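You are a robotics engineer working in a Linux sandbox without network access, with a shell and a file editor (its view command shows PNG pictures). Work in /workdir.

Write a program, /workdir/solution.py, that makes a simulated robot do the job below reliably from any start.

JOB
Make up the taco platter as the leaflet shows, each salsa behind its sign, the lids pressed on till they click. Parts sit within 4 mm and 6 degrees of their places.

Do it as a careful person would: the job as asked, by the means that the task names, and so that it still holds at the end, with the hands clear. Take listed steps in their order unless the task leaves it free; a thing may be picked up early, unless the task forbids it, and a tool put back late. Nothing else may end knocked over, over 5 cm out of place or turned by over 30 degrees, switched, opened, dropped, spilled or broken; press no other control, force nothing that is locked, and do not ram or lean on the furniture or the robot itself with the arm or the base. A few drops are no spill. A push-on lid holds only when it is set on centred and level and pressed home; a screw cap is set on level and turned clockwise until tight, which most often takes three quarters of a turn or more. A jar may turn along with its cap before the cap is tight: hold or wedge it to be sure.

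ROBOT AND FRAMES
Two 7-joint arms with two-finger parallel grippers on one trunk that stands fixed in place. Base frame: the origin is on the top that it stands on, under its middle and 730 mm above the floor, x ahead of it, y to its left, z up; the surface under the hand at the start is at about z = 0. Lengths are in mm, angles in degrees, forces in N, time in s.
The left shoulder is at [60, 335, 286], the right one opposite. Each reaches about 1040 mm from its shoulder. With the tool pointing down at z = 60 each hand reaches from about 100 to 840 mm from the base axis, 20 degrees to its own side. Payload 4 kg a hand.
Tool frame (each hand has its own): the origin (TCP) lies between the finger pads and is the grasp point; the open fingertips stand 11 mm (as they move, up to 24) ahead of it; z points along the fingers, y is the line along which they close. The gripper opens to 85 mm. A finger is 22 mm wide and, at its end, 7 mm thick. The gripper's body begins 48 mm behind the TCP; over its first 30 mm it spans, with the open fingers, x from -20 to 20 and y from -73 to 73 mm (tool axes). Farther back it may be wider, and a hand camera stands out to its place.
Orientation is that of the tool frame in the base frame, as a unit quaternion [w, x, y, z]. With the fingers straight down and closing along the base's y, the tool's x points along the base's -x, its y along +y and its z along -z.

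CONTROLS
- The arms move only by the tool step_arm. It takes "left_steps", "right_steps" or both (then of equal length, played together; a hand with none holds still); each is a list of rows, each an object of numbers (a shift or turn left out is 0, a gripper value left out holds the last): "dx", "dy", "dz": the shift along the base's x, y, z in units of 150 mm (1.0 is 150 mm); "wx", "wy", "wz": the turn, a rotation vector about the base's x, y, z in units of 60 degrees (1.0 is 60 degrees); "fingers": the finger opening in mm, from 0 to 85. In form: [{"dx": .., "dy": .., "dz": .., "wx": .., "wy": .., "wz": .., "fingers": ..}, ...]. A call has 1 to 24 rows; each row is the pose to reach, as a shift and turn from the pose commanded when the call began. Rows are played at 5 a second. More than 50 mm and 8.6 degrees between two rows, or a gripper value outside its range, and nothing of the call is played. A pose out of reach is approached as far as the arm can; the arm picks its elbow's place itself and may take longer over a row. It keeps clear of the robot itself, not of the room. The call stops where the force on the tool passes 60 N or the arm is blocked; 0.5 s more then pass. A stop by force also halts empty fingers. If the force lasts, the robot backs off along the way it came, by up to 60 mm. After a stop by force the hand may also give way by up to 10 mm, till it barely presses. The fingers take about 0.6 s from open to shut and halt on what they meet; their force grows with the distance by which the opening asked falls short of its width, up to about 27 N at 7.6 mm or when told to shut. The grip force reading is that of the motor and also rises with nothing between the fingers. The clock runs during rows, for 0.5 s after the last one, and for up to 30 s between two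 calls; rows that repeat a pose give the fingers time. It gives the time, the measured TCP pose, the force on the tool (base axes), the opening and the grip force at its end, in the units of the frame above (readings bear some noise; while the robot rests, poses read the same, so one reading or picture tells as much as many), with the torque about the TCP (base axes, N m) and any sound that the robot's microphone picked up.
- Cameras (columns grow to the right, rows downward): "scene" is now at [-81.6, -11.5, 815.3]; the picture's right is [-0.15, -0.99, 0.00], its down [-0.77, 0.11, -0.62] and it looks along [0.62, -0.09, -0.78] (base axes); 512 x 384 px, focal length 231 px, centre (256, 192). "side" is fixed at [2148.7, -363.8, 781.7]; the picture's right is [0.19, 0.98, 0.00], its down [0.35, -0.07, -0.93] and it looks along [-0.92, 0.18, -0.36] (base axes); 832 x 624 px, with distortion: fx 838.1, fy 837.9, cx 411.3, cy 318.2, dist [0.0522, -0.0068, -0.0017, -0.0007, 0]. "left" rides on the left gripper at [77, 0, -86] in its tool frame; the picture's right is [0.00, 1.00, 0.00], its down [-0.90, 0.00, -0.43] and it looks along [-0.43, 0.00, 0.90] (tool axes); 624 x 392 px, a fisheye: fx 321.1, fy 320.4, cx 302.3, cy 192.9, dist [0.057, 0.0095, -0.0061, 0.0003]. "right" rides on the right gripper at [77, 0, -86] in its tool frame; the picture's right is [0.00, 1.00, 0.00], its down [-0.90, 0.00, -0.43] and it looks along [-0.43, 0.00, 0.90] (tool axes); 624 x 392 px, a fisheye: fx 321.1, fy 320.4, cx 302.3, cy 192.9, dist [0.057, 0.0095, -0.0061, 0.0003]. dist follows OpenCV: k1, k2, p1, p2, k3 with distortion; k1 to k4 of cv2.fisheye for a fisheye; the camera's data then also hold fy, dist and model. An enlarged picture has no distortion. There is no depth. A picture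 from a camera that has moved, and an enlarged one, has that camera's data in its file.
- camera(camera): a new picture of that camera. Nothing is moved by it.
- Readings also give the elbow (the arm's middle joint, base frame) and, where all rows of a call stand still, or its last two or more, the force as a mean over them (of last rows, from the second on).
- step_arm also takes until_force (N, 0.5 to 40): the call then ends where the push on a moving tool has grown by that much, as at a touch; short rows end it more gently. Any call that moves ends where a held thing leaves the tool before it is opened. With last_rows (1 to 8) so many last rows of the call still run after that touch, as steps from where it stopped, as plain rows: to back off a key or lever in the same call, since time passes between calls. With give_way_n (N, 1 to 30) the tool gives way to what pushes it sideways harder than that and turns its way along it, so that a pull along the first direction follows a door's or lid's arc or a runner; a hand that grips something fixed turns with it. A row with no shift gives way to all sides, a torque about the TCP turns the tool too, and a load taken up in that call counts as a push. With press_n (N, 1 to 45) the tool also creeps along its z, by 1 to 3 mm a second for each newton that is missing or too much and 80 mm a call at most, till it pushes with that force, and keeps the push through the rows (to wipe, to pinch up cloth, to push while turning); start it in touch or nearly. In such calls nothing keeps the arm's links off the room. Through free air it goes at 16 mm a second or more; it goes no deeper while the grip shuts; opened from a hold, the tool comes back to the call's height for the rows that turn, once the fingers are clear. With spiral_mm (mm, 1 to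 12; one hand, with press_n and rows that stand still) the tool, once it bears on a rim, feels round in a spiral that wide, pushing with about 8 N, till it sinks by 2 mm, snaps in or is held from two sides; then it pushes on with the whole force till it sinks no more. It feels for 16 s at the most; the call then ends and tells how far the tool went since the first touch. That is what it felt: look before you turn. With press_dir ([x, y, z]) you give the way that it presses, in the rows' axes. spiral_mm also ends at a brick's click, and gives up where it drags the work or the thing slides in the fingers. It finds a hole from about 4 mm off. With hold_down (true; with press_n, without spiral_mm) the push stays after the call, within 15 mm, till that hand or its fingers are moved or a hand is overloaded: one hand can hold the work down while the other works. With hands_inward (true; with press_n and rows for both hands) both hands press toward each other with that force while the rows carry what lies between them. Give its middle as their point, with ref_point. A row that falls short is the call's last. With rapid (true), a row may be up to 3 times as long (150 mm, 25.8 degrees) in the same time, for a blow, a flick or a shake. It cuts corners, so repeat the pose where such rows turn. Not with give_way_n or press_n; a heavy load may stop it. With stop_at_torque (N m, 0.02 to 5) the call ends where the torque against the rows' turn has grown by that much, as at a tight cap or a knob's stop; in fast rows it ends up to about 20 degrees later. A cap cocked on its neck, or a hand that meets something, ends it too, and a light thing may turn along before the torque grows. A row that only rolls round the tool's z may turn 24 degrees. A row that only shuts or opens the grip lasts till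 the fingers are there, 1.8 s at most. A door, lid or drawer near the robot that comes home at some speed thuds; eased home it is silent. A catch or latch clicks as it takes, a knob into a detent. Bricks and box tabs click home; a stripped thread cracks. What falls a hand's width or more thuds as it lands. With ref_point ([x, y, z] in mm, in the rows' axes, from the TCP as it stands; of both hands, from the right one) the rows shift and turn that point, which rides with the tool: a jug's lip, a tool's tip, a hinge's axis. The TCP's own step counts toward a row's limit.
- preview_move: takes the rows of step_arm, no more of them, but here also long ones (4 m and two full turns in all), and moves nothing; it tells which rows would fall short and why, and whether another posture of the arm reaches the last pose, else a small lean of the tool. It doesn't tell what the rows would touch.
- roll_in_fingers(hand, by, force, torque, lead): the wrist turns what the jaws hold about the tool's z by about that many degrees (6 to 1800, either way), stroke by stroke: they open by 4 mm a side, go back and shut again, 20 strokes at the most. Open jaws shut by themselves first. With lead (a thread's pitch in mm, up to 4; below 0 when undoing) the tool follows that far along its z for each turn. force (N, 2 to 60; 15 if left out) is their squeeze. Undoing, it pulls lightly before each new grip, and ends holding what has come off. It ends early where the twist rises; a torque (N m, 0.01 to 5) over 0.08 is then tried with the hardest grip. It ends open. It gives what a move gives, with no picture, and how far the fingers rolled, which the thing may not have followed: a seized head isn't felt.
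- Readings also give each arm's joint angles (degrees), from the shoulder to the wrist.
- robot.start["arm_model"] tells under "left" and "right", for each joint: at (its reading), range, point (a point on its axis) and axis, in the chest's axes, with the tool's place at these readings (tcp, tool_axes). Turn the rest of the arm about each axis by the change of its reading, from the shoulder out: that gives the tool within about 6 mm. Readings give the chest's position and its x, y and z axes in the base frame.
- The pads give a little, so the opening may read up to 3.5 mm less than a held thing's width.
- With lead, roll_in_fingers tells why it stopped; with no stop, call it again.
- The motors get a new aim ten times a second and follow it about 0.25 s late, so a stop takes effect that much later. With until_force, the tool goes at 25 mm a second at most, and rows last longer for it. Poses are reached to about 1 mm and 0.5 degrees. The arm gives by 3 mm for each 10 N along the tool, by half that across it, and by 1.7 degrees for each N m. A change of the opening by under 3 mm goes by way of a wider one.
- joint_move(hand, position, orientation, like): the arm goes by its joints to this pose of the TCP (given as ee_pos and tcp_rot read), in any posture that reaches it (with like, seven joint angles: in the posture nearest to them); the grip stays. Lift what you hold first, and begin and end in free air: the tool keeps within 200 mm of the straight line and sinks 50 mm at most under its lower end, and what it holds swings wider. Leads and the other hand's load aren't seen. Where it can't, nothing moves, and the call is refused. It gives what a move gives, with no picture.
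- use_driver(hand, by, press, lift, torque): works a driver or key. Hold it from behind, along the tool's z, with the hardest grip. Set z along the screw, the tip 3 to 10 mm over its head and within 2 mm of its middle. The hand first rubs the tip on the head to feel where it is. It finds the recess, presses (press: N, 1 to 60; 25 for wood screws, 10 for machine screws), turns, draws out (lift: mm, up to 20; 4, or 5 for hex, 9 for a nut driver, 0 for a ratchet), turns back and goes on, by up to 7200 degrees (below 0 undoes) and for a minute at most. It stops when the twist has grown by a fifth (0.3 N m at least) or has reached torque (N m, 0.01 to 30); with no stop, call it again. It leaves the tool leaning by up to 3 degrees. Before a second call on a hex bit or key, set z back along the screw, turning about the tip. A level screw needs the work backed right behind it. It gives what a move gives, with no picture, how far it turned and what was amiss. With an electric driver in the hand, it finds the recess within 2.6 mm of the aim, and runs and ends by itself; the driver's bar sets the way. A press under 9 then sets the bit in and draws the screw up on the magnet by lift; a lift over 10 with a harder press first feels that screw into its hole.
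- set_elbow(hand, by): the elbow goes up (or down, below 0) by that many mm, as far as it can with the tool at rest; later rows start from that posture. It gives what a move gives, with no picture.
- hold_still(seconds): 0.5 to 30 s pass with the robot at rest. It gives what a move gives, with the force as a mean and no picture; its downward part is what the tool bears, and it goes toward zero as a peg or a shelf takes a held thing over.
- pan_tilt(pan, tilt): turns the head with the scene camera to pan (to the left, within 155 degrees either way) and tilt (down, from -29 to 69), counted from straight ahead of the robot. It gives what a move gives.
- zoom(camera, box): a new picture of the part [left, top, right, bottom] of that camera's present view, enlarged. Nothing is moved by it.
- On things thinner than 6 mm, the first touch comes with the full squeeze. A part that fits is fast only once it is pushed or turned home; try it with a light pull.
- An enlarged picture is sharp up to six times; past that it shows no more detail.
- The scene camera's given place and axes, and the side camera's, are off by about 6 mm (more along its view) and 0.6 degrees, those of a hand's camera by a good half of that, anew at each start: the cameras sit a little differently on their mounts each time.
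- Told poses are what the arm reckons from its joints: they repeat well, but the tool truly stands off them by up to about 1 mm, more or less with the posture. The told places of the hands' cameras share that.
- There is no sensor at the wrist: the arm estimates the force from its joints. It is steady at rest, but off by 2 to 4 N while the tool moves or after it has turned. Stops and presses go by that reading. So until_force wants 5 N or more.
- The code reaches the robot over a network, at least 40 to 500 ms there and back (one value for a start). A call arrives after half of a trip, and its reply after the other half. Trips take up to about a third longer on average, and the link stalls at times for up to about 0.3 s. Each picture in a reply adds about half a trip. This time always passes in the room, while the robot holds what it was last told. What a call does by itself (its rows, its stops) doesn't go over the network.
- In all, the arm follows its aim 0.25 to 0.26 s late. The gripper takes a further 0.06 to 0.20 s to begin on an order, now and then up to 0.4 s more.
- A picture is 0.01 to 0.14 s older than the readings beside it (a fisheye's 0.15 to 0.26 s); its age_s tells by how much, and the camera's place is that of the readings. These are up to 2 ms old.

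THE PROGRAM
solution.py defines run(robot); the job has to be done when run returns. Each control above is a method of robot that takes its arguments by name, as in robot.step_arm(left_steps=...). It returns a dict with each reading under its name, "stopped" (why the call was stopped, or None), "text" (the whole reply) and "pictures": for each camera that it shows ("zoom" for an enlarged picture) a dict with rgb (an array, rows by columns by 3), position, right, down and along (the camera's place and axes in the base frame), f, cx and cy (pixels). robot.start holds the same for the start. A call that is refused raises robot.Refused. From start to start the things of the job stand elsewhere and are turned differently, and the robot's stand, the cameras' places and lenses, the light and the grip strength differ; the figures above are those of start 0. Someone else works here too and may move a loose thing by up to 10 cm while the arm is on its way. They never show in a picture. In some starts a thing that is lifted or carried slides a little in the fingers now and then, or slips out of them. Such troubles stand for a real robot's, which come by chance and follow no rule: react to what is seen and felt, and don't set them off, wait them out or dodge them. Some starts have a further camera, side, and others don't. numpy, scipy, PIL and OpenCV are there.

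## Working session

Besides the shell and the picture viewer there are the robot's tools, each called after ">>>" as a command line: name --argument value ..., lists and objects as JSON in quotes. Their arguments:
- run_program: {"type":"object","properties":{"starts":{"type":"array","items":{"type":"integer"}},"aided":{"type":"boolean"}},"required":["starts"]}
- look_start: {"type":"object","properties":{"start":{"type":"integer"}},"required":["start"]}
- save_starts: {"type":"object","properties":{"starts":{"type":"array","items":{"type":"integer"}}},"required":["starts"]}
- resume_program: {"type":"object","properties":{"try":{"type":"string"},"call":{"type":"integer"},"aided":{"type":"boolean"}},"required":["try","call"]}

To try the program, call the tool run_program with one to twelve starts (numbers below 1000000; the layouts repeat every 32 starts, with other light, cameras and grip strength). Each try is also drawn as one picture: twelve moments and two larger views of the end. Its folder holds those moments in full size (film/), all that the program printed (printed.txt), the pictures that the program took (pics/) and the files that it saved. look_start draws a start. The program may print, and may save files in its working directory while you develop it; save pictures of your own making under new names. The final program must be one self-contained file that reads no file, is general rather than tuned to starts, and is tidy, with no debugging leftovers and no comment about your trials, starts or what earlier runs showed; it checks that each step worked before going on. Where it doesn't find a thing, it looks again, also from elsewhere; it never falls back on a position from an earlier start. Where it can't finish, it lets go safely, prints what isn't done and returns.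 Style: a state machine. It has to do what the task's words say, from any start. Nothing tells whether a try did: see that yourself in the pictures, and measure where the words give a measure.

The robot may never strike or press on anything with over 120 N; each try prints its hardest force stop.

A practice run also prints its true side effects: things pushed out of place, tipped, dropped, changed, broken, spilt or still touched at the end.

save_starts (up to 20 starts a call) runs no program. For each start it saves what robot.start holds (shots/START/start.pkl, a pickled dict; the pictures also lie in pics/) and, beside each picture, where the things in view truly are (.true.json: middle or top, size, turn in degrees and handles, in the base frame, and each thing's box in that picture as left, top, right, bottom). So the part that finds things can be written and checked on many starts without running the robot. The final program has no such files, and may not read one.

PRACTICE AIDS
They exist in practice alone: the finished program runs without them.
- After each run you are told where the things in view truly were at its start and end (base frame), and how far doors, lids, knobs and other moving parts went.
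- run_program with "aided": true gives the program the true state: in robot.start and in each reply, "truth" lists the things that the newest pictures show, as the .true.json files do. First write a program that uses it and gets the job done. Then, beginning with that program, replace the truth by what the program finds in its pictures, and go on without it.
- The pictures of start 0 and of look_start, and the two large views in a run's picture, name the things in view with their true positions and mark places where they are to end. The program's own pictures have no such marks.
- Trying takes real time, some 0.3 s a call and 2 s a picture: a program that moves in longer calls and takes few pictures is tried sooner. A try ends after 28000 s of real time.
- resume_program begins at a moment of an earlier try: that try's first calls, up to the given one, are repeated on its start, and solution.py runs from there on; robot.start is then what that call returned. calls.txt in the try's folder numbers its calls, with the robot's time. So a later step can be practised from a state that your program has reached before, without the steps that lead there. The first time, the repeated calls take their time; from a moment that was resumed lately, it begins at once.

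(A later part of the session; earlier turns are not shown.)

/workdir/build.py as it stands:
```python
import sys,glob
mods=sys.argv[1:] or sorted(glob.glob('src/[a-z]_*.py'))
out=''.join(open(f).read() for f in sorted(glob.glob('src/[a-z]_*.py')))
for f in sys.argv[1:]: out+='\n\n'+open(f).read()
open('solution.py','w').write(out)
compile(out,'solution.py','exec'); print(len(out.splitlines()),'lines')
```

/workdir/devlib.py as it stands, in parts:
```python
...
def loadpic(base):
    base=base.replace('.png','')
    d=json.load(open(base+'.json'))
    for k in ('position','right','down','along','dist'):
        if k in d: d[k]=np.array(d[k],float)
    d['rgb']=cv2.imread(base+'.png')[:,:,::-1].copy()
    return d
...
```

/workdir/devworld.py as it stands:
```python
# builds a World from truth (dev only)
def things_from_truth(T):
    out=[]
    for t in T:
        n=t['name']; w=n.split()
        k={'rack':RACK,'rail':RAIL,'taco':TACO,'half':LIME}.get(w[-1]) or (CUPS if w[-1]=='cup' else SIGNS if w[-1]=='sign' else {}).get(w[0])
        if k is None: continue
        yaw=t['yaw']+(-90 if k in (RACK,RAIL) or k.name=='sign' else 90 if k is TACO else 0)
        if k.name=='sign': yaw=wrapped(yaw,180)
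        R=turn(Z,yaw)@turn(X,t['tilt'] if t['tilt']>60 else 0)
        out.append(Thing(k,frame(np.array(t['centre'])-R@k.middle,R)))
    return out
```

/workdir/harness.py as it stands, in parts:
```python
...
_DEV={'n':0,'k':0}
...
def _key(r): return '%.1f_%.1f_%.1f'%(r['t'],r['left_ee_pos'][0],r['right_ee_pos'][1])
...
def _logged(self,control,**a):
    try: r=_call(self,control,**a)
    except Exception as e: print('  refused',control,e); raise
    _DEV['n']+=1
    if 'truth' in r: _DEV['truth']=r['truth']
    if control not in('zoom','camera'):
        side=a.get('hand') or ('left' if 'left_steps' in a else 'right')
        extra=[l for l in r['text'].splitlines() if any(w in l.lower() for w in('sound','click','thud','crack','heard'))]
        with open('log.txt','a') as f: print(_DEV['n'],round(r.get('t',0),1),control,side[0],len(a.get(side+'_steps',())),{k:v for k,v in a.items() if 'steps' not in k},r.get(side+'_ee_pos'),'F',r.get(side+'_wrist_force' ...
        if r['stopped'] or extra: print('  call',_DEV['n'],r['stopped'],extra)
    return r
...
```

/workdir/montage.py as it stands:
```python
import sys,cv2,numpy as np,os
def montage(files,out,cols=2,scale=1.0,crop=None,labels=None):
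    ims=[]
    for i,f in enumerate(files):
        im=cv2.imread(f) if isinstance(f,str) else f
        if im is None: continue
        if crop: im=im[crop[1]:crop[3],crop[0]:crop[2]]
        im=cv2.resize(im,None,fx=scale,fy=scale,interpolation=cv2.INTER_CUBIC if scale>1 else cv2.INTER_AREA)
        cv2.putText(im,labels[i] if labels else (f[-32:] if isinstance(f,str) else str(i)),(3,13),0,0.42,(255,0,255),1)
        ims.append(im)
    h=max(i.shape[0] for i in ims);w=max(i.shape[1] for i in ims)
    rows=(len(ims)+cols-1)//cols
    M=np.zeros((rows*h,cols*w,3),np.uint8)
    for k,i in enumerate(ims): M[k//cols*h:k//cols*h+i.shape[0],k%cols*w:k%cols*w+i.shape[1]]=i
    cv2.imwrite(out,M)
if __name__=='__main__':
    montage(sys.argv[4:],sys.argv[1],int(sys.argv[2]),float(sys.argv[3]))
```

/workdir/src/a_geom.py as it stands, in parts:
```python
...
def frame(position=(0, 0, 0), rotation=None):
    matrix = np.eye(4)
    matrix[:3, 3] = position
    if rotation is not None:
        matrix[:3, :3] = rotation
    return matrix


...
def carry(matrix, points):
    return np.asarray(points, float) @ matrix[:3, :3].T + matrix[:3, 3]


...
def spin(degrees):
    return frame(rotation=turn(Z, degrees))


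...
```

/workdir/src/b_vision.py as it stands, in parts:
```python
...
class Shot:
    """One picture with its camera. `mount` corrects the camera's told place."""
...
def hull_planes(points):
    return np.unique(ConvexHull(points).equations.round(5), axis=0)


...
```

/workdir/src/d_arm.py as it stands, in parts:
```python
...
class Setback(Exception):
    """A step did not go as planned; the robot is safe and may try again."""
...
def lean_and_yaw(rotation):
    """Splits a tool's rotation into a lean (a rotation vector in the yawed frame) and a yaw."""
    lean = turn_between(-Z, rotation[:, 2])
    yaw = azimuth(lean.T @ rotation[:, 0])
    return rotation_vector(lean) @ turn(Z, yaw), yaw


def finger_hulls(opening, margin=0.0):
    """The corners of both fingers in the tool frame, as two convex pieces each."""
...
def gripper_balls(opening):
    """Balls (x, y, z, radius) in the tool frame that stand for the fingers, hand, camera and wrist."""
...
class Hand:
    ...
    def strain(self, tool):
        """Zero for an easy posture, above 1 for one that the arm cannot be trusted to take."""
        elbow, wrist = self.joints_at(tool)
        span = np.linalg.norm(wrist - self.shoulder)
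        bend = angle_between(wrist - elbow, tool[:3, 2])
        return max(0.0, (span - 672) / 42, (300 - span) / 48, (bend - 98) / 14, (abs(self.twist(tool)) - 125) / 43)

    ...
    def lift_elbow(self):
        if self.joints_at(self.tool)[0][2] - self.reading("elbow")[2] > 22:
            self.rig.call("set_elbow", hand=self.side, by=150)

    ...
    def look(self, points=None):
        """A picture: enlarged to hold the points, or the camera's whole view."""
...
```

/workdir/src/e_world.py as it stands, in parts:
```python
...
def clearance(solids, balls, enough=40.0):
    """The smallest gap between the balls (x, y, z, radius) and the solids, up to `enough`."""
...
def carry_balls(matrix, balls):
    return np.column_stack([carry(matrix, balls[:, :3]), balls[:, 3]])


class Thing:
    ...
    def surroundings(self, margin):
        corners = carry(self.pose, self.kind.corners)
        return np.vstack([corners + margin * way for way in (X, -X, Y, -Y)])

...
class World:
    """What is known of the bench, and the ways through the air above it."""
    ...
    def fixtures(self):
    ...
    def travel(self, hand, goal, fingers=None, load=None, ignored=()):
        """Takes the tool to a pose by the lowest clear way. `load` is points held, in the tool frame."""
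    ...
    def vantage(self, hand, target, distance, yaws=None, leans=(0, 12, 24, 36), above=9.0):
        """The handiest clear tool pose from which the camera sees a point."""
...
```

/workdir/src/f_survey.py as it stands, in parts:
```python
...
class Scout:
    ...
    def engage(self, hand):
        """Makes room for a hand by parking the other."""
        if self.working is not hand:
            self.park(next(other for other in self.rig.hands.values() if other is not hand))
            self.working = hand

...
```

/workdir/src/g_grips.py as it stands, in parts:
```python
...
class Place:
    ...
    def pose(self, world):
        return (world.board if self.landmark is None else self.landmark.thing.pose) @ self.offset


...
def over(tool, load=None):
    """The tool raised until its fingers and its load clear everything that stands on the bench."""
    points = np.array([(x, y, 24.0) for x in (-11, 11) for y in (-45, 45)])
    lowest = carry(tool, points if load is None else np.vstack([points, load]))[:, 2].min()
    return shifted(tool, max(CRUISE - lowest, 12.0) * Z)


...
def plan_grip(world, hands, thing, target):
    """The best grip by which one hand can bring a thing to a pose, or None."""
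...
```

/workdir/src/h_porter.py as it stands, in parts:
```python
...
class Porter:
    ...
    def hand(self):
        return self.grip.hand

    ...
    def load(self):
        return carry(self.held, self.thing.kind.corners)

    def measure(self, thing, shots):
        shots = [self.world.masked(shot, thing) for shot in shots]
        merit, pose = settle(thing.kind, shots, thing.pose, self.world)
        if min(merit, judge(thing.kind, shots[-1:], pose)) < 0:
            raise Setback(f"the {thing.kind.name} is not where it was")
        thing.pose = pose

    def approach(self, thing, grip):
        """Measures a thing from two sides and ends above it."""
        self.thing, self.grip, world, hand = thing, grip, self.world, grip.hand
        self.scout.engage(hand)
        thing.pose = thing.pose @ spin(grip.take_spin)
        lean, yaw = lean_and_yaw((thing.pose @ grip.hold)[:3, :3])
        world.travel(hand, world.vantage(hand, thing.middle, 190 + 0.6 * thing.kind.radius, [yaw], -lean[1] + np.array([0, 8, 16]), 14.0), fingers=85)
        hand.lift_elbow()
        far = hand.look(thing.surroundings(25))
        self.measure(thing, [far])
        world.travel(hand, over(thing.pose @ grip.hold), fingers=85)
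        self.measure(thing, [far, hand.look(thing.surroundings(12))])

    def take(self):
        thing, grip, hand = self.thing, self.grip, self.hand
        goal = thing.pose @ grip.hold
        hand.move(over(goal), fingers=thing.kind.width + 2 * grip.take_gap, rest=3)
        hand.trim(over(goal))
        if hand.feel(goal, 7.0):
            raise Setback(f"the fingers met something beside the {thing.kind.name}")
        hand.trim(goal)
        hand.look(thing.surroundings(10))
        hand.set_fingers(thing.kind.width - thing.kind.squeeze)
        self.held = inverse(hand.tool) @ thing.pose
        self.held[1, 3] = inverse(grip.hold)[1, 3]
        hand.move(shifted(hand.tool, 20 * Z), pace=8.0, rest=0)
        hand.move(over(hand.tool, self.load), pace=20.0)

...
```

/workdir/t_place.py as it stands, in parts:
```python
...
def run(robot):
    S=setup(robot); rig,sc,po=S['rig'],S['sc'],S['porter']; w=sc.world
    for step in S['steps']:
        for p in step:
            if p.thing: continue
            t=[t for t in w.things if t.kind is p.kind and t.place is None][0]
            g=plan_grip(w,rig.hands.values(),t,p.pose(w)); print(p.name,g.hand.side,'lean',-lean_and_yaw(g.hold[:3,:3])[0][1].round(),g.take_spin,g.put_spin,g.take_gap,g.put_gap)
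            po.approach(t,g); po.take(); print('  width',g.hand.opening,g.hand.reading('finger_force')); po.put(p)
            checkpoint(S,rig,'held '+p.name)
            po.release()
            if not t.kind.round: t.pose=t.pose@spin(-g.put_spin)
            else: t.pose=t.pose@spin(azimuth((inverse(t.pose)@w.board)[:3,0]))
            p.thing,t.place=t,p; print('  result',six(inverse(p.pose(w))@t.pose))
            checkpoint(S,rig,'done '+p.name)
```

>>> run_program --starts '[2]' --aided true

```text
start 2: the program crashed; ended at 64 s after 36 calls; force stops 0; side effects: none; picture: runs/008_start2/film.png
truly, at the start (base frame, mm): serving board middle [565.0, -25.0, 28.0], turned 90.0 degrees; steel taco rack middle [317.0, -394.0, 27.0], turned 101.0 degrees; black salsa rail middle [380.0, -25.0, 19.0], turned 90.0 degrees; beef taco middle [604.0, -471.0, 38.0], turned -111.0 degrees; beef taco middle [605.0, -345.0, 38.0], turned 90.0 degrees; beef taco middle [605.0, -265.0, 38.0], turned 90.0 degrees; lime half middle [496.0, -480.0, 24.0], turned -159.0 degrees; lime half middle [468.0, -295.0, 24.0], turned -163.0 degrees; red salsa cup middle [555.0, 210.0, 33.0], turned 90.0 degrees; red salsa sign middle [550.0, 390.0, 34.0], turned 90.0 degrees; green salsa cup middle [603.0, 480.0, 21.0], turned -144.0 degrees; green salsa sign middle [400.0, 390.0, 34.0], turned 90.0 degrees; orange salsa cup middle [555.0, 298.0, 33.0], turned 90.0 degrees; orange salsa sign middle [625.0, 390.0, 34.0], turned 90.0 degrees; white salsa cup middle [348.0, 475.0, 21.0], turned 85.0 degrees; white salsa sign middle [475.0, 390.0, 34.0], turned 90.0 degrees
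truly, at the end (base frame, mm): serving board middle [565.0, -25.0, 28.0], turned 90.0 degrees; steel taco rack middle [317.0, -394.0, 27.0], turned 101.0 degrees; black salsa rail middle [380.0, -25.0, 19.0], turned 90.0 degrees; beef taco middle [604.0, -471.0, 38.0], turned -111.0 degrees; beef taco middle [605.0, -345.0, 38.0], turned 90.0 degrees; beef taco middle [605.0, -265.0, 38.0], turned 90.0 degrees; lime half middle [496.0, -480.0, 24.0], turned -159.0 degrees; lime half middle [468.0, -295.0, 24.0], turned -163.0 degrees; red salsa cup middle [555.0, 210.0, 33.0], turned 90.0 degrees; red salsa sign middle [550.0, 390.0, 34.0], turned 90.0 degrees; green salsa cup middle [603.0, 480.0, 21.0], turned -144.0 degrees; green salsa sign middle [400.0, 390.0, 34.0], turned 90.0 degrees; orange salsa cup middle [555.0, 298.0, 33.0], turned 90.0 degrees; orange salsa sign middle [625.0, 390.0, 34.0], turned 90.0 degrees; white salsa cup middle [348.0, 475.0, 21.0], turned 85.0 degrees; white salsa sign middle [475.0, 390.0, 34.0], turned 90.0 degrees
== ck call 26 t 46 surveyed
rack right lean -0.0 0 0 9.0 9.0
  measure 29 rack [  3.97  -0.16  -0.57  -2.01 -10.45  -0.1 ] merit 0.32 truth steel taco rack d=[ 1.1  0.6 -0.8] tilt 10.6/10
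  measure 31 rack [-0.06  0.04  0.23 -0.06  0.01  0.02] merit 0.30 truth steel taco rack d=[ 1.   0.6 -0.6] tilt 10.6/10
  call 36 stopped in row 15 (right hand): the arm was blocked (upper arm on something outside); the commanded pose is now the measured one []
Traceback (most recent call last):
  File "solution.py", line 1607, in run
    po.approach(t,g); po.take(); print('  width',g.hand.opening,g.hand.reading('finger_force')); po.put(p)
                      ~~~~~~~^^
  File "solution.py", line 1419, in take
    raise Setback(f"the fingers met something beside the {thing.kind.name}")
<run_path>.Setback: the fingers met something beside the rack
```

```bash
cd /workdir && R=runs/008_start2; cat $R/log.txt | tail -12; ls $R $R/film | head -60; python - <<'E'
import pickle,glob
for f in sorted(glob.glob('/workdir/runs/008_start2/*.look')+glob.glob('/workdir/runs/008_start2/pics/*.look')):
    d=pickle.load(open(f,'rb')); print(f[-8:],d['side'],d['tool'][:3,3].round(),d['joints'],d['elbow'])
E
```

```text
20 37.2 step_arm r 13 {} [475.4, -216.2, 244.6] F [3.0, -4.5, 2.1] w 85.2 0.1 None []
22 40.3 step_arm r 10 {} [405.7, -23.5, 249.1] F [3.0, -7.2, 3.9] w 85.2 0.0 None []
24 44.1 step_arm r 10 {} [399.7, -345.7, 320.4] F [1.8, -6.1, 4.4] w 85.2 0.1 None []
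25 45.9 step_arm l 5 {} [432.3, 251.6, 213.7] F [-0.2, -1.4, 1.8] w 85.2 0.1 None []
27 48.0 step_arm l 5 {} [400.7, 345.5, 320.2] F [0.2, -1.2, -0.4] w 85.2 0.1 None []
28 49.8 step_arm r 6 {} [294.1, -398.6, 203.5] F [1.6, -6.5, 4.2] w 85.2 0.1 None []
30 51.6 step_arm r 4 {} [321.8, -425.4, 123.3] F [1.1, -7.9, 4.0] w 85.2 0.1 None []
32 53.4 step_arm r 4 {} [320.7, -426.6, 123.3] F [-0.9, -7.9, 4.2] w 52.4 0.1 None []
33 54.4 step_arm r 2 {} [321.5, -425.3, 123.0] F [0.3, -7.0, 4.3] w 52.4 0.1 None []
34 55.4 step_arm r 2 {} [321.2, -426.3, 123.0] F [1.2, -5.7, 5.2] w 52.4 0.1 None []
35 56.3 step_arm r 2 {} [320.9, -426.1, 122.9] F [1.8, -6.0, 4.9] w 52.4 0.1 None []
36 63.7 step_arm r 17 {'until_force': 7.0} [319.1, -425.5, 54.9] F [1.8, -1.9, 0.9] w 52.4 0.1 stopped in row 15 (right hand): the arm was blocked (upper arm on something outside); the commanded pose is now the measured one []
runs/008_start2:
calls.txt
ck_45.9_432.3_-346.0.pkl
film
film.png
log.txt
m0029.jpg
m0031.jpg
pics
printed.txt
solution.py

runs/008_start2/film:
00_0s.png
01_7s.png
02_13s.png
03_20s.png
04_28s.png
05_34s.png
06_34s.png
07_40s.png
08_46s.png
09_52s.png
10_64s.png
11_64s.png
006.look left [436. 119. 245.] [-9.8, 32.6, -61.8, 92.5, 29.7, 72.9, 77.8] [277.1, 375.9, 643.2]
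008.look left [487. -42. 245.] [23.4, 43.1, -38.4, 62.5, 25.2, 82.2, 17.7] [324.1, 223.0, 596.0]
010.look left [416. -72. 244.] [42.2, 26.7, -20.3, 88.4, 27.0, 57.0, -62.2] [202.9, 209.0, 663.0]
012.look left [466. 159. 246.] [17.2, 21.4, -7.7, 91.8, 3.1, 66.9, -81.0] [208.1, 290.0, 678.0]
015.look right [ 446. -176.  245.] [11.3, 19.2, -13.7, 95.8, 4.7, 66.0, 108.5] [195.0, -308.8, 684.1]
017.look right [495. -15. 245.] [34.8, 33.7, -2.1, 71.3, 1.5, 74.9, 38.0] [255.0, -201.0, 635.9]
019.look right [426.  14. 246.] [62.5, 20.2, 17.1, 97.1, 6.3, 49.1, -40.6] [132.9, -202.1, 680.0]
021.look right [ 475. -216.  245.] [37.6, 21.1, 31.4, 95.1, -12.0, 67.0, -58.1] [185.9, -240.9, 677.0]
023.look right [406. -24. 249.] [47.7, 28.3, 15.0, 81.0, -11.3, 78.7, -31.2] [199.9, -185.1, 655.0]
026.look left [432. 252. 214.] [0.4, 16.8, -14.6, 105.7, 5.0, 58.3, 3.2] [180.1, 335.0, 689.0]
029.look right [ 294. -399.  204.] [14.1, -1.5, 30.3, 129.3, 1.1, 52.1, 26.3] [53.9, -337.8, 707.0]
031.look right [ 322. -425.  123.] [-4.4, 9.7, 24.0, 141.4, -24.3, 22.1, 60.4] [133.1, -341.9, 700.1]
```

View /workdir/runs/008_start2/film.png

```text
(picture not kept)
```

```bash
cd /workdir && cat > edit.py <<'E'
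def sub(f,a,b,n=1):
    s=open(f).read(); assert a in s,(f,a); open(f,'w').write(s.replace(a,b) if n==0 else s.replace(a,b,n))
def between(f,a,b,new):
    s=open(f).read(); i=s.index(a); j=s.index(b,i) if b else len(s); open(f,'w').write(s[:i]+new+s[j:])
E
python - <<'E'
from edit import *
sub('src/d_arm.py','(300 - span) / 48','(335 - span) / 62')
between('src/h_porter.py','    def approach(','    def take(','''    def approach(self, thing, grip, target):
        """Measures a thing from two sides and ends above it, with the grip that suits it then."""
        self.thing, self.grip, world, hand = thing, grip, self.world, grip.hand
        self.scout.engage(hand)
        lean, yaw = lean_and_yaw((thing.pose @ spin(grip.take_spin) @ grip.hold)[:3, :3])
        leans = -lean[1] + np.array([0, -12, 12])
        world.travel(hand, world.vantage(hand, thing.middle, 190 + 0.6 * thing.kind.radius, [yaw], leans, 14.0), fingers=85)
        hand.lift_elbow()
        far = hand.look(thing.surroundings(25))
        self.measure(thing, [far])
        self.grip = grip = plan_grip(world, [hand], thing, target)
        if grip is None:
            raise Setback(f"the {thing.kind.name} cannot be gripped as planned")
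        thing.pose = thing.pose @ spin(grip.take_spin)
        world.travel(hand, over(thing.pose @ grip.hold), fingers=85)
        hand.lift_elbow()
        self.measure(thing, [far, hand.look(thing.surroundings(12))])

''')
sub('t_place.py','''print(p.name,g.hand.side,'lean',-lean_and_yaw(g.hold[:3,:3])[0][1].round(),g.take_spin,g.put_spin,g.take_gap,g.put_gap)
            po.approach(t,g); po.take()''','''po.approach(t,g,p.pose(w)); g=po.grip; print(p.name,g.hand.side,'lean',-lean_and_yaw(g.hold[:3,:3])[0][1].round(),g.take_spin,g.put_spin,g.take_gap,g.put_gap)
            po.take()''')
sub('harness.py',"r.get(side+'_finger_force'),r['stopped']","r.get(side+'_finger_force'),'elb',np.round(r.get(side+'_elbow',0)),r['stopped']")
E
python build.py harness.py devworld.py t_place.py
```

```text
1618 lines
```

>>> resume_program --try "008_start2" --call 26 --aided true

```text
start 2: the program crashed; ended at 46 s after 0 calls; force stops 0; side effects: none; picture: runs/009_start2/film.png
truly, at the start (base frame, mm): serving board middle [565.0, -25.0, 28.0], turned 90.0 degrees; steel taco rack middle [317.0, -394.0, 27.0], turned 101.0 degrees; black salsa rail middle [380.0, -25.0, 19.0], turned 90.0 degrees; beef taco middle [604.0, -471.0, 38.0], turned -111.0 degrees; beef taco middle [605.0, -345.0, 38.0], turned 90.0 degrees; beef taco middle [605.0, -265.0, 38.0], turned 90.0 degrees; lime half middle [496.0, -480.0, 24.0], turned -159.0 degrees; lime half middle [468.0, -295.0, 24.0], turned -163.0 degrees; red salsa cup middle [555.0, 210.0, 33.0], turned 90.0 degrees; red salsa sign middle [550.0, 390.0, 34.0], turned 90.0 degrees; green salsa cup middle [603.0, 480.0, 21.0], turned -144.0 degrees; green salsa sign middle [400.0, 390.0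, 34.0], turned 90.0 degrees; orange salsa cup middle [555.0, 298.0, 33.0], turned 90.0 degrees; orange salsa sign middle [625.0, 390.0, 34.0], turned 90.0 degrees; white salsa cup middle [348.0, 475.0, 21.0], turned 85.0 degrees; white salsa sign middle [475.0, 390.0, 34.0], turned 90.0 degrees
truly, at the end (base frame, mm): serving board middle [565.0, -25.0, 28.0], turned 90.0 degrees; steel taco rack middle [317.0, -394.0, 27.0], turned 101.0 degrees; black salsa rail middle [380.0, -25.0, 19.0], turned 90.0 degrees; beef taco middle [604.0, -471.0, 38.0], turned -111.0 degrees; beef taco middle [605.0, -345.0, 38.0], turned 90.0 degrees; beef taco middle [605.0, -265.0, 38.0], turned 90.0 degrees; lime half middle [496.0, -480.0, 24.0], turned -159.0 degrees; lime half middle [468.0, -295.0, 24.0], turned -163.0 degrees; red salsa cup middle [555.0, 210.0, 33.0], turned 90.0 degrees; red salsa sign middle [550.0, 390.0, 34.0], turned 90.0 degrees; green salsa cup middle [603.0, 480.0, 21.0], turned -144.0 degrees; green salsa sign middle [400.0, 390.0, 34.0], turned 90.0 degrees; orange salsa cup middle [555.0, 298.0, 33.0], turned 90.0 degrees; orange salsa sign middle [625.0, 390.0, 34.0], turned 90.0 degrees; white salsa cup middle [348.0, 475.0, 21.0], turned 85.0 degrees; white salsa sign middle [475.0, 390.0, 34.0], turned 90.0 degrees
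Traceback (most recent call last):
  File "solution.py", line 1606, in run
    S=setup(robot); rig,sc,po=S['rig'],S['sc'],S['porter']; w=sc.world
  File "solution.py", line 1597, in setup
    S=restore(robot)
  File "solution.py", line 1528, in restore
    fs=[min(c)[1]]
        ~~~^^^
ValueError: min() iterable argument is empty
```

```bash
cd /workdir && sed -n 24,30p runs/008_start2/calls.txt | cut -c1-150; python - <<'E'
from edit import *
between('harness.py',"    fs=sorted(glob.glob('/workdir/runs/*/ck_%s.pkl'","    _DEV['n'],f=",'''    me=np.array([float(v) for v in _key(robot.start).split('_')])
    c=sorted((round(float(np.abs(np.array([float(v) for v in f.split('ck_')[1][:-4].split('_')])-me).sum()),1),-os.path.getmtime(f),f) for f in glob.glob('/workdir/runs/*/ck_*.pkl'))
    fs=[c[0][2]]; print('restored',c[0][0],fs[0],me)
''')
E
python build.py harness.py devworld.py t_place.py
```

```text
24 44.1 s step_arm
25 45.9 s step_arm
26 46.0 s zoom
27 48.0 s step_arm
28 49.8 s step_arm
29 49.9 s zoom
30 51.6 s step_arm
1617 lines
```

>>> resume_program --try "008_start2" --call 26 --aided true

```text
start 2: the program crashed; ended at 514 s after 421 calls; force stops 1, the hardest at 60 N; side effects: none; picture: runs/010_start2/film.png
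truly, at the start (base frame, mm): serving board middle [565.0, -25.0, 28.0], turned 90.0 degrees; steel taco rack middle [317.0, -394.0, 27.0], turned 101.0 degrees; black salsa rail middle [380.0, -25.0, 19.0], turned 90.0 degrees; beef taco middle [604.0, -471.0, 38.0], turned -111.0 degrees; beef taco middle [605.0, -345.0, 38.0], turned 90.0 degrees; beef taco middle [605.0, -265.0, 38.0], turned 90.0 degrees; lime half middle [496.0, -480.0, 24.0], turned -159.0 degrees; lime half middle [468.0, -295.0, 24.0], turned -163.0 degrees; red salsa cup middle [555.0, 210.0, 33.0], turned 90.0 degrees; red salsa sign middle [550.0, 390.0, 34.0], turned 90.0 degrees; green salsa cup middle [603.0, 480.0, 21.0], turned -144.0 degrees; green salsa sign middle [400.0, 390.0, 34.0], turned 90.0 degrees; orange salsa cup middle [555.0, 298.0, 33.0], turned 90.0 degrees; orange salsa sign middle [625.0, 390.0, 34.0], turned 90.0 degrees; white salsa cup middle [348.0, 475.0, 21.0], turned 85.0 degrees; white salsa sign middle [475.0, 390.0, 34.0], turned 90.0 degrees
truly, at the end (base frame, mm): serving board middle [565.0, -25.0, 28.0], turned 90.0 degrees; steel taco rack middle [517.0, -66.0, 44.0], turned 90.0 degrees; black salsa rail middle [617.0, -25.0, 35.0], turned 90.0 degrees; beef taco middle [521.0, -2.0, 57.0], turned -89.0 degrees; beef taco middle [520.0, -67.0, 57.0], turned 90.0 degrees; beef taco middle [519.0, -132.0, 57.0], turned 90.0 degrees; lime half middle [548.0, 105.0, 40.0], turned -88.0 degrees; lime half middle [487.0, 105.0, 40.0], turned -122.0 degrees; red salsa cup middle [619.0, -137.0, 49.0], turned 59.0 degrees; red salsa sign middle [550.0, 390.0, 34.0], turned 90.0 degrees; green salsa cup middle [618.0, -62.0, 49.0], turned 106.0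 degrees; green salsa sign middle [400.0, 390.0, 34.0], turned 90.0 degrees; orange salsa cup middle [618.0, 12.0, 49.0], turned 61.0 degrees; orange salsa sign middle [625.0, 390.0, 34.0], turned 90.0 degrees; white salsa cup middle [348.0, 475.0, 21.0], turned 85.0 degrees; white salsa sign middle [475.0, 390.0, 34.0], turned 90.0 degrees
0.1 ]
== ck call 409 t 467 done green cup
  measure 412 cup [-0.06 -0.25  0.07  0.01 -0.01 -0.  ] merit 0.52 truth orange salsa cup d=[ 0.2 -0.1  0.1] tilt 0.0/0
  measure 414 cup [-0.02  0.09  0.15  0.02 -0.03 -0.58] merit 0.50 truth orange salsa cup d=[0.2 0.  0.2] tilt 0.0/0
orange cup left lean -0.0 270 330 9.0 9.0
  width 53.2 41.8
  load 428 [ 0.05  0.1  -0.17 -0.12 -0.48 -0.03] merit 0.30 truth orange salsa cup d=[-0.1  0.   0.6] tilt 0.6/0
  place [-0.43 -0.06 -0.19 -0.05  0.01  0.04] (0.5951337426785372, 166)
  load 433 [ 0.21 -0.07  0.57  0.06  0.04 -0.02] merit 0.31 truth orange salsa cup d=[ 0.4 -0.2  0.3] tilt 0.1/1
  place [-0.46 -0.04 -0.2  -0.05  0.02  0.04] (0.5870390827781141, 98)
put orange cup False [ 1.33 -0.04  1.77] [-1.1 -1.1  2.8]
== ck call 439 t 504 held orange cup
  measure 444 cup [-0.14 -0.15 -0.65  0.08  0.08  0.02] merit 0.48 truth orange salsa cup d=[ 0.3 -0.2  0.1] tilt 0.0/0
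  result [ 0.75 -0.18  0.43  0.01 -0.05  0.1 ]
== ck call 444 t 509 done orange cup
  measure 446 cup [-0.02 -0.42  0.68  0.03 -0.01 -0.2 ] merit 0.33 truth white salsa cup d=[ 0.4 -0.1  0.7] tilt 0.0/0
  call 447 stopped in row 3 (left hand): the force on the tool passed its limit at 60 N (the readings are from after the stop); the commanded pose is now the measured one []
Traceback (most recent call last):
  File "solution.py", line 1610, in run
    g=plan_grip(w,rig.hands.values(),t,p.pose(w)); po.approach(t,g,p.pose(w)); g=po.grip; print(p.name,g.hand.side,'lean',-lean_and_yaw(g.hold[:3,:3])[0][1].round(),g.take_spin,g.put_spin,g.take_gap,g.put_gap)
                                                   ~~~~~~~~~~~^^^^^^^^^^^^^^^
  File "solution.py", line 1414, in approach
    world.travel(hand, over(thing.pose @ grip.hold), fingers=85)
    ~~~~~~~~~~~~^^^^^^^^^^^^^^^^^^^^^^^^^^^^^^^^^^^^^^^^^^^^^^^^
  File "solution.py", line 1051, in travel
    hand.move(*best[1], fingers=fingers)
    ~~~~~~~~~^^^^^^^^^^^^^^^^^^^^^^^^^^^
  File "solution.py", line 874, in move
    raise Setback(f"the {self.side} arm was stopped: {reply['stopped']}")
<run_path>.Setback: the left arm was stopped: stopped in row 3 (left hand): the force on the tool passed its limit at 60 N (the readings are from after the stop); the commanded pose is now the measured one
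```

```bash
cd /workdir && R=runs/010_start2; grep -v "measure\|== ck" $R/printed.txt | cut -c1-150 | head -90; tail -3 $R/log.txt
```

```text
restored 0.2 /workdir/runs/008_start2/ck_45.9_432.3_-346.0.pkl [  46.   432.3 -345.9]
rack right lean -12.0 0 0 9.0 9.0
  width 34.3 38.9
  load 45 [ 0.13 -0.08  0.54  0.27  0.08 -0.15] merit 0.30 truth steel taco rack d=[ 1.   0.3 -0. ] tilt 0.4/0
  place [-0.6  -0.35 -0.06 -0.   -0.03 -0.08] (0.9851933577893576, 236)
  load 50 [ 0.35 -0.   -0.19 -0.01 -0.42  0.07] merit 0.30 truth steel taco rack d=[ 1.1  0.3 -0.6] tilt 0.9/1
  place [-0.59 -0.35 -0.18  0.02 -0.06 -0.07] (0.860515106514455, 63)
  load 55 [ 0.03  0.06 -0.25  0.1  -0.22 -0.11] merit 0.28 truth steel taco rack d=[ 1.1  0.6 -0.4] tilt 0.4/0
  place [-0.51 -0.18 -0.17 -0.01 -0.04 -0.08] (0.850313110477049, 63)
  load 60 [ 0.03  0.33  0.26  0.01 -0.19  0.03] merit 0.29 truth steel taco rack d=[ 1.2  0.7 -0.5] tilt 0.3/0
  place [-0.46  0.   -0.03  0.01 -0.02 -0.09] (0.8413827540738908, 67)
put rack False [0.71 0.43 1.05] [ 0.7  0.8 -0.2]
  result [-0.49  0.57 -0.45 -0.09  0.    0.19]
rail right lean -0.0 0 0 9.0 9.0
  width 24.5 20.4
  load 89 [-0.49 -0.13 -0.4  -0.05 -0.47 -0.03] merit 0.26 truth black salsa rail d=[-0.1 -0.3 -1.1] tilt 0.5/0
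  place [-0.54 -0.69 -0.31  0.01  0.02 -0.05] (0.8857254617015204, 208)
  load 94 [0.4  0.41 0.13 0.05 0.25 0.01] merit 0.17 truth black salsa rail d=[ 1.  -0.  -0.4] tilt 0.3/1
  place [-0.36 -0.44 -0.11  0.02  0.09 -0.11] (0.6673646497399872, 293)
put rail False [ 0.26 -0.    0.37] [-2.4  0.6  0. ]
  result [-0.32 -0.62 -0.35 -0.02  0.01 -0.1 ]
taco right lean -0.0 0 0 9.0 9.0
  width 41.1 15.0
  load 123 [-1.7  -0.   -0.92 -0.33 -4.99 -0.7 ] merit 0.28 truth beef taco d=[-3.   1.8 -0.6] tilt 5.2/3
  place [-0.04 -0.69  0.39 -0.03  0.   -0.02] (0.7993611590079092, 155)
  load 128 [-0.52 -0.07 -0.04 -0.02  0.3   0.01] merit 0.34 truth beef taco d=[-3.5  1.7 -0.7] tilt 0.3/6
  place [-0.05 -0.6   0.8  -0.01  0.   -0.01] (0.7783753890733596, 126)
  load 133 [ 0.28 -0.07 -0.3   0.05  0.07 -0.1 ] merit 0.32 truth beef taco d=[-2.9  1.3 -0.5] tilt 0.1/5
  place [-0.05 -0.93  0.4   0.03 -0.02 -0.02] (0.8191879076371591, 130)
  load 138 [-0.11  0.03 -0.35 -0.19  0.06  0.23] merit 0.33 truth beef taco d=[-3.2  1.6 -1.1] tilt 0.4/5
  place [ 0.01 -0.8   0.41  0.02 -0.    0.01] (0.7671984576071319, 129)
  call 143 stopped in row 12 (right hand): the force on the tool changed by as much as was asked; the commanded pose now lies on the row's line, as fa
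put taco True [ 0.09 -0.12  1.99] [-0.3 -1.1  1. ]
  result [ 4.34 -2.86 -0.4   0.08  0.02  1.03]
taco right lean -0.0 180 0 9.0 6.0
  width 41.1 14.9
  load 167 [-0.92  0.07 -1.49  0.15 -3.24  0.23] merit 0.27 truth beef taco d=[-1.8 -0.6 -2. ] tilt 3.4/0
  place [ 0.07 -0.48  0.28  0.05 -0.02 -0.01] (0.7440574263378489, 158)
  load 172 [-0.85  0.08 -0.68 -0.05  0.43 -0.17] merit 0.40 truth beef taco d=[-3.   0.4 -2.4] tilt 0.4/3
  place [-0.   -0.56  0.27  0.11 -0.03 -0.03] (0.7507796999921645, 146)
  load 177 [-0.17  0.04 -0.4  -0.12  0.4  -0.04] merit 0.42 truth beef taco d=[-2.9  0.5 -2.8] tilt 0.2/3
  place [-0.17 -0.53  0.41  0.13 -0.02 -0.01] (0.7795161052382014, 148)
put taco False [ 0.2  -0.16  0.09] [1.2 0.4 1.3]
  result [ 2.81 -0.44 -0.44  0.08  0.03 -0.16]
taco right lean -0.0 180 0 9.0 9.0
  width 41.7 13.4
  load 206 [-0.99 -0.01 -1.93  0.25 -3.23  0.05] merit 0.38 truth beef taco d=[-2.2 -0.2 -2.5] tilt 3.3/0
  place [-0.04 -0.29  0.12  0.01 -0.   -0.  ] (0.7120995352098627, 93)
  load 211 [-0.49  0.01 -0.58  0.06  0.71 -0.06] merit 0.45 truth beef taco d=[-2.3  0.3 -2.9] tilt 0.7/3
  place [ 0.09 -0.15  0.31  0.01 -0.01 -0.07] (0.7454299468696637, 85)
  load 216 [-0.18  0.   -0.43  0.03  0.08  0.01] merit 0.43 truth beef taco d=[-2.5  0.  -2.4] tilt 0.3/2
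  place [-0.05 -0.19  0.21 -0.02 -0.   -0.  ] (0.7429074462421803, 84)
  load 221 [-0.2   0.03  0.01 -0.19  0.6  -0.1 ] merit 0.44 truth beef taco d=[-2.   0.2 -3.1] tilt 0.6/2
  place [-0.11 -0.33  0.26 -0.02  0.   -0.04] (0.7435748140379481, 82)
put taco False [-1.05  0.65 -0.3 ] [-1.3 -0.4  2.2]
  result [ 1.51  0.36 -0.65  0.09  0.01  0.12]
lime right lean -0.0 135 45 9.0 9.0
  width 43.5 25.6
  load 250 [-1.23  0.18 -1.36  0.44  0.99 -0.  ] merit 0.46 truth lime half d=[-0.2 -1.  -1.7] tilt 0.9/1
  place [-0.22  0.33  0.19  0.01 -0.02 -0.09] (0.9148909205183101, 146)
  load 255 [-0.98  0.33 -0.97  0.21  1.06 -0.01] merit 0.52 truth lime half d=[-1.6 -1.2 -2.3] tilt 0.9/1
  place [-0.29  0.35  0.08  0.01 -0.03 -0.09] (0.8790720790807522, 95)
  load 260 [-1.04  0.07 -0.53  0.41  0.45 -0.01] merit 0.52 truth lime half d=[-1.4 -2.3 -3.4] tilt 0.8/2
  place [-0.39  0.23 -0.03  0.01 -0.01 -0.06] (0.9120096019066628, 101)
  load 265 [-0.32 -0.2  -0.3   0.4   0.39 -0.01] merit 0.52 truth lime half d=[-1.6 -2.4 -3.3] tilt 0.5/2
  place [-0.34 -0.04 -0.04  0.01 -0.01 -0.05] (0.8816613065548323, 98)
put lime False [-0.4  -0.41  0.04] [0.1 1.3 0.5]
  result [ 0.87  2.19 -0.1   0.   -0.01 -0.  ]
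lime right lean -0.0 165 45 9.0 9.0
  width 43.2 25.6
  load 294 [-1.58 -0.07 -1.25  0.3   0.24 -0.  ] merit 0.46 truth lime half d=[-0.3 -0.7 -0.9] tilt 0.5/1
  place [-0.05 -0.07  0.22  0.02  0.   -0.1 ] (0.9244287183967991, 120)
  load 299 [-1.2   0.22 -1.11 -0.07  1.23 -0.01] merit 0.51 truth lime half d=[-1.  -1.6 -2.6] tilt 1.2/0
  place [-0.1  -0.05  0.11 -0.01 -0.01 -0.07] (0.9140362286420386, 54)
  load 304 [-0.61  0.09 -0.85  0.22  0.53 -0.  ] merit 0.51 truth lime half d=[-1.7 -1.4 -3.5] tilt 0.8/1
  place [-0.36  0.12 -0.26 -0.01 -0.04 -0.07] (0.8917960141245599, 63)
  load 309 [-0.83  0.28  0.01 -0.2   0.38 -0.  ] merit 0.51 truth lime half d=[-2.  -2.  -3.5] tilt 0.4/2
  place [-0.45  0.3   0.02  0.01 -0.01 -0.13] (0.5770404468719234, 63)
put lime False [-0.68 -0.28 -0.56] [-0.6  1.2  1.2]
  result [ 1.36  2.32 -0.38  0.01 -0.02 -0.  ]
red cup left lean 15.0 255 315 9.0 9.0
  width 52.9 40.9
  load 339 [ 0.21 -0.01 -0.55 -0.   -2.52 -0.01] merit 0.47 truth red salsa cup d=[-0.6  0.9 -0.8] tilt 2.7/0
  place [ 0.46  0.11  0.21 -0.    0.    0.17] (0.5397709837760838, 73)
  load 344 [ 0.17 -0.13  0.03  0.25 -0.17 -0.  ] merit 0.46 truth red salsa cup d=[ 0.3  0.1 -0.7] tilt 0.3/3
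  place [ 0.37 -0.4   0.   -0.03  0.    0.1 ] (0.5703176593962034, 80)
  load 349 [ 0.34  0.04 -0.06 -0.17 -0.01 -0.01] merit 0.47 truth red salsa cup d=[-0.3 -0.  -1.1] tilt 0.1/3
  place [ 0.27 -0.6  -0.01 -0.02  0.01  0.04] (0.5798312577607126, 79)
  load 354 [-0.03  0.08 -0.4  -0.22 -0.03 -0.01] merit 0.47 truth red salsa cup d=[-0.5  0.  -1.2] tilt 0.2/3
  place [ 0.33 -0.51 -0.1  -0.03  0.    0.05] (0.5689858727895233, 78)
443 508.8 step_arm l 1 {} [616.4, 12.4, 119.5] F [0.1, -0.1, 0.2] w 85.2 0.0 elb [378. 193. 524.] None []
445 512.8 step_arm l 15 {} [340.7, 479.4, 146.2] F [0.8, -0.8, -0.4] w 85.2 0.0 elb [185. 398. 682.] None []
447 514.1 step_arm l 3 {} [344.2, 477.8, 133.9] F [0.1, -0.3, 0.0] w 85.2 0.1 elb [178. 407. 682.] stopped in row 3 (left hand): the force on the tool passed its limit at 60 N (the readings are from after the stop); the commanded pose is now the measured one []
```

View /workdir/runs/010_start2/film.png

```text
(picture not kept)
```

```bash
cd /workdir && R=runs/010_start2; python montage.py view/a.png 3 0.85 $R/m0055.jpg $R/m0094.jpg $R/m0167.jpg $R/m0177.jpg $R/m0260.jpg $R/m0349.jpg; sed -n 3,24p $R/log.txt | cut -c1-140
```

```text
30 51.1 step_arm r 4 {} [323.8, -425.7, 121.9] F [1.6, -5.6, 4.5] w 85.2 0.1 elb [ 179. -319.  689.] None []
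32 52.8 step_arm r 4 {} [324.9, -424.5, 121.8] F [-0.4, -6.1, 5.3] w 52.0 0.0 elb [ 180. -320.  689.] None []
33 53.8 step_arm r 2 {} [323.8, -425.5, 121.7] F [1.4, -5.5, 4.7] w 52.0 0.1 elb [ 179. -319.  689.] None []
34 54.8 step_arm r 2 {} [324.0, -425.7, 121.7] F [2.3, -5.6, 4.4] w 52.4 0.0 elb [ 179. -320.  689.] None []
35 55.8 step_arm r 2 {} [324.0, -424.2, 121.7] F [2.7, -7.1, 4.4] w 52.0 0.0 elb [ 178. -318.  689.] None []
36 59.7 step_arm r 17 {'until_force': 7.0} [323.3, -425.8, 45.7] F [-0.8, 1.0, 0.2] w 52.0 0.2 elb [ 263. -348.  654.] None []
37 60.7 step_arm r 2 {} [323.9, -426.1, 46.0] F [-0.8, 0.4, 0.9] w 52.0 0.2 elb [ 263. -345.  654.] None []
38 61.7 step_arm r 2 {} [323.8, -424.2, 45.7] F [-0.7, -0.3, -0.1] w 52.4 0.1 elb [ 262. -347.  654.] None []
39 62.7 step_arm r 2 {} [324.1, -425.3, 45.9] F [-1.2, -1.1, 0.6] w 52.4 0.1 elb [ 262. -347.  654.] None []
41 64.0 step_arm r 1 {} [324.0, -425.3, 46.0] F [-0.8, -1.0, 1.2] w 34.3 38.5 elb [ 262. -347.  654.] None []
42 65.2 step_arm r 3 {} [323.9, -425.2, 65.2] F [-0.5, 1.7, -1.6] w 34.3 39.0 elb [ 241. -336.  666.] None []
43 66.8 step_arm r 5 {} [323.9, -426.1, 142.9] F [1.7, 0.8, -4.1] w 34.3 38.9 elb [ 156. -318.  695.] None []
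44 70.5 step_arm r 11 {} [521.3, -99.9, 129.6] F [0.9, -0.2, -1.8] w 34.3 38.5 elb [ 311. -155.  575.] None []
46 72.4 step_arm r 5 {} [521.0, -100.4, 81.2] F [-0.1, 0.6, -1.4] w 34.3 38.1 elb [ 324. -146.  557.] None []
47 74.1 step_arm r 2 {} [520.0, -99.1, 80.5] F [0.3, 0.8, -3.1] w 34.3 38.3 elb [ 325. -145.  555.] None []
48 75.1 step_arm r 2 {} [520.9, -99.8, 81.6] F [-0.9, 1.2, -3.9] w 34.3 38.8 elb [ 325. -145.  555.] None []
49 76.1 step_arm r 2 {} [520.9, -99.9, 81.2] F [0.4, 0.5, -3.1] w 34.3 38.7 elb [ 324. -147.  558.] None []
51 77.3 step_arm r 2 {} [520.7, -100.7, 80.5] F [0.5, 0.1, -3.6] w 34.3 38.7 elb [ 328. -146.  554.] None []
52 78.3 step_arm r 2 {} [520.1, -99.2, 81.4] F [0.8, 0.1, -3.3] w 34.3 38.6 elb [ 325. -145.  556.] None []
53 79.3 step_arm r 2 {} [520.4, -100.7, 80.4] F [0.4, 2.0, -3.8] w 34.3 38.7 elb [ 328. -148.  554.] None []
54 80.3 step_arm r 2 {} [520.3, -99.6, 81.6] F [0.0, 2.4, -3.4] w 34.3 38.9 elb [ 327. -147.  555.] None []
56 81.5 step_arm r 2 {} [520.3, -100.4, 81.2] F [-0.5, 2.0, -1.9] w 34.3 38.9 elb [ 327. -145.  554.] None []
```

View /workdir/view/a.png

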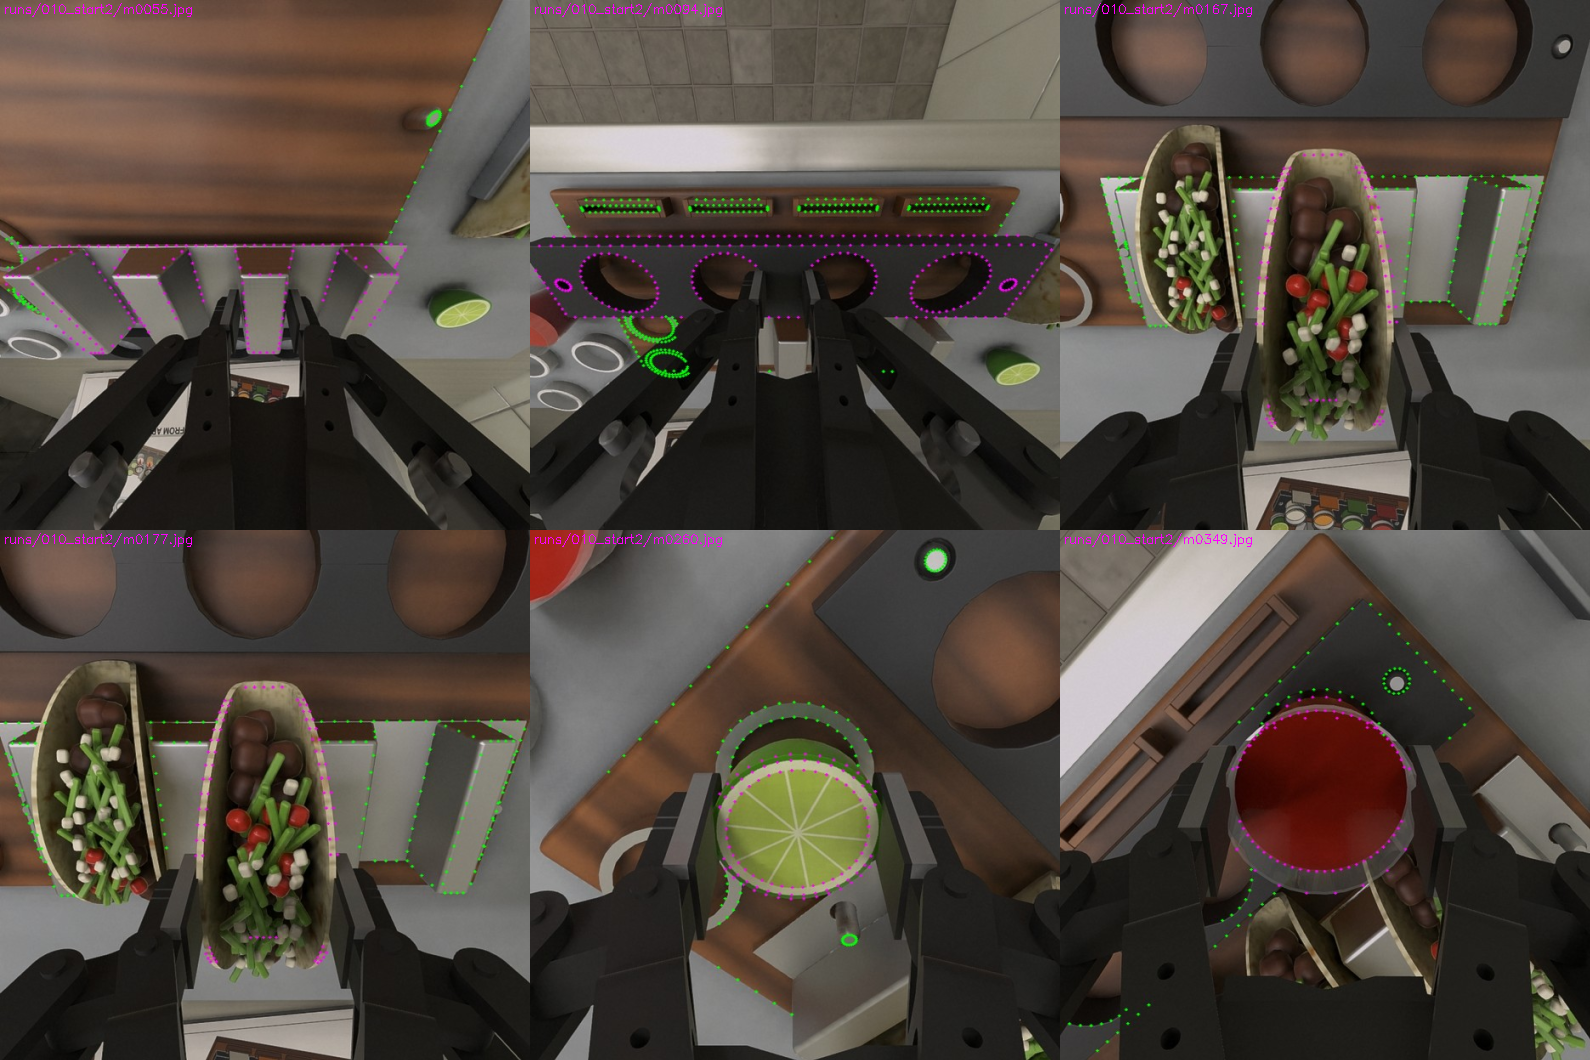

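```bash
cd /workdir && cat > lk.py <<'E'
from geofit import *
np.set_printoptions(suppress=True,precision=2,linewidth=200)
def shot_of(run,i,blinds=True):
    f=glob.glob(f'{run}/pics/{i:03d}_*.png')[0]
    d=pickle.load(open((glob.glob(f'{run}/pics/{i:03d}.look')+glob.glob(f'{run}/look{i:03d}.look'))[0],'rb'))
    s=Shot(loadpic(f),d['mount'],d['gains']); s.tool=d['tool']; s.id=i; s.opening=d['opening']; s.side=d['side']
    if blinds: s.blinds=[hull_planes(carry(s.tool,h)) for h in finger_hulls(s.opening,2.0)]
    return s
E
ls runs/010_start2/pics | head -5; python - <<'E'
from lk import *
import os
R='runs/010_start2'
print(sorted(os.listdir(R+'/pics'))[-8:])
d=pickle.load(open(R+'/pics/446.look','rb')); print(d['tool'],lean_and_yaw(d['tool'][:3,:3]))
w=World(frame((565,-25,28))); print(clearance(w.fixtures(),carry_balls(d['tool'],gripper_balls(85))))
E
python montage.py view/a.png 2 1.2 runs/010_start2/film/11*.png shots/2/pics/000_scene.png; ls shots/2/pics
```

```text
029.look
031.look
035_zoom.json
035_zoom.png
038_zoom.json
['480_zoom.json', '480_zoom.png', '486_zoom.json', '486_zoom.png', '491_zoom.json', '491_zoom.png', '493_zoom.json', '493_zoom.png']
[[  0.8   -0.57  -0.17 340.7 ]
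 [ -0.56  -0.82   0.12 479.4 ]
 [ -0.21  -0.    -0.98 146.2 ]
 [  0.     0.     0.     1.  ]] (array([ 0.26, 11.87,  0.  ]), -34.75617098744438)
6.436184798334807
000_left.json
000_left.png
000_left.true.json
000_right.json
000_right.png
000_right.true.json
000_scene.json
000_scene.png
000_scene.true.json
000_side.json
000_side.png
000_side.true.json
```

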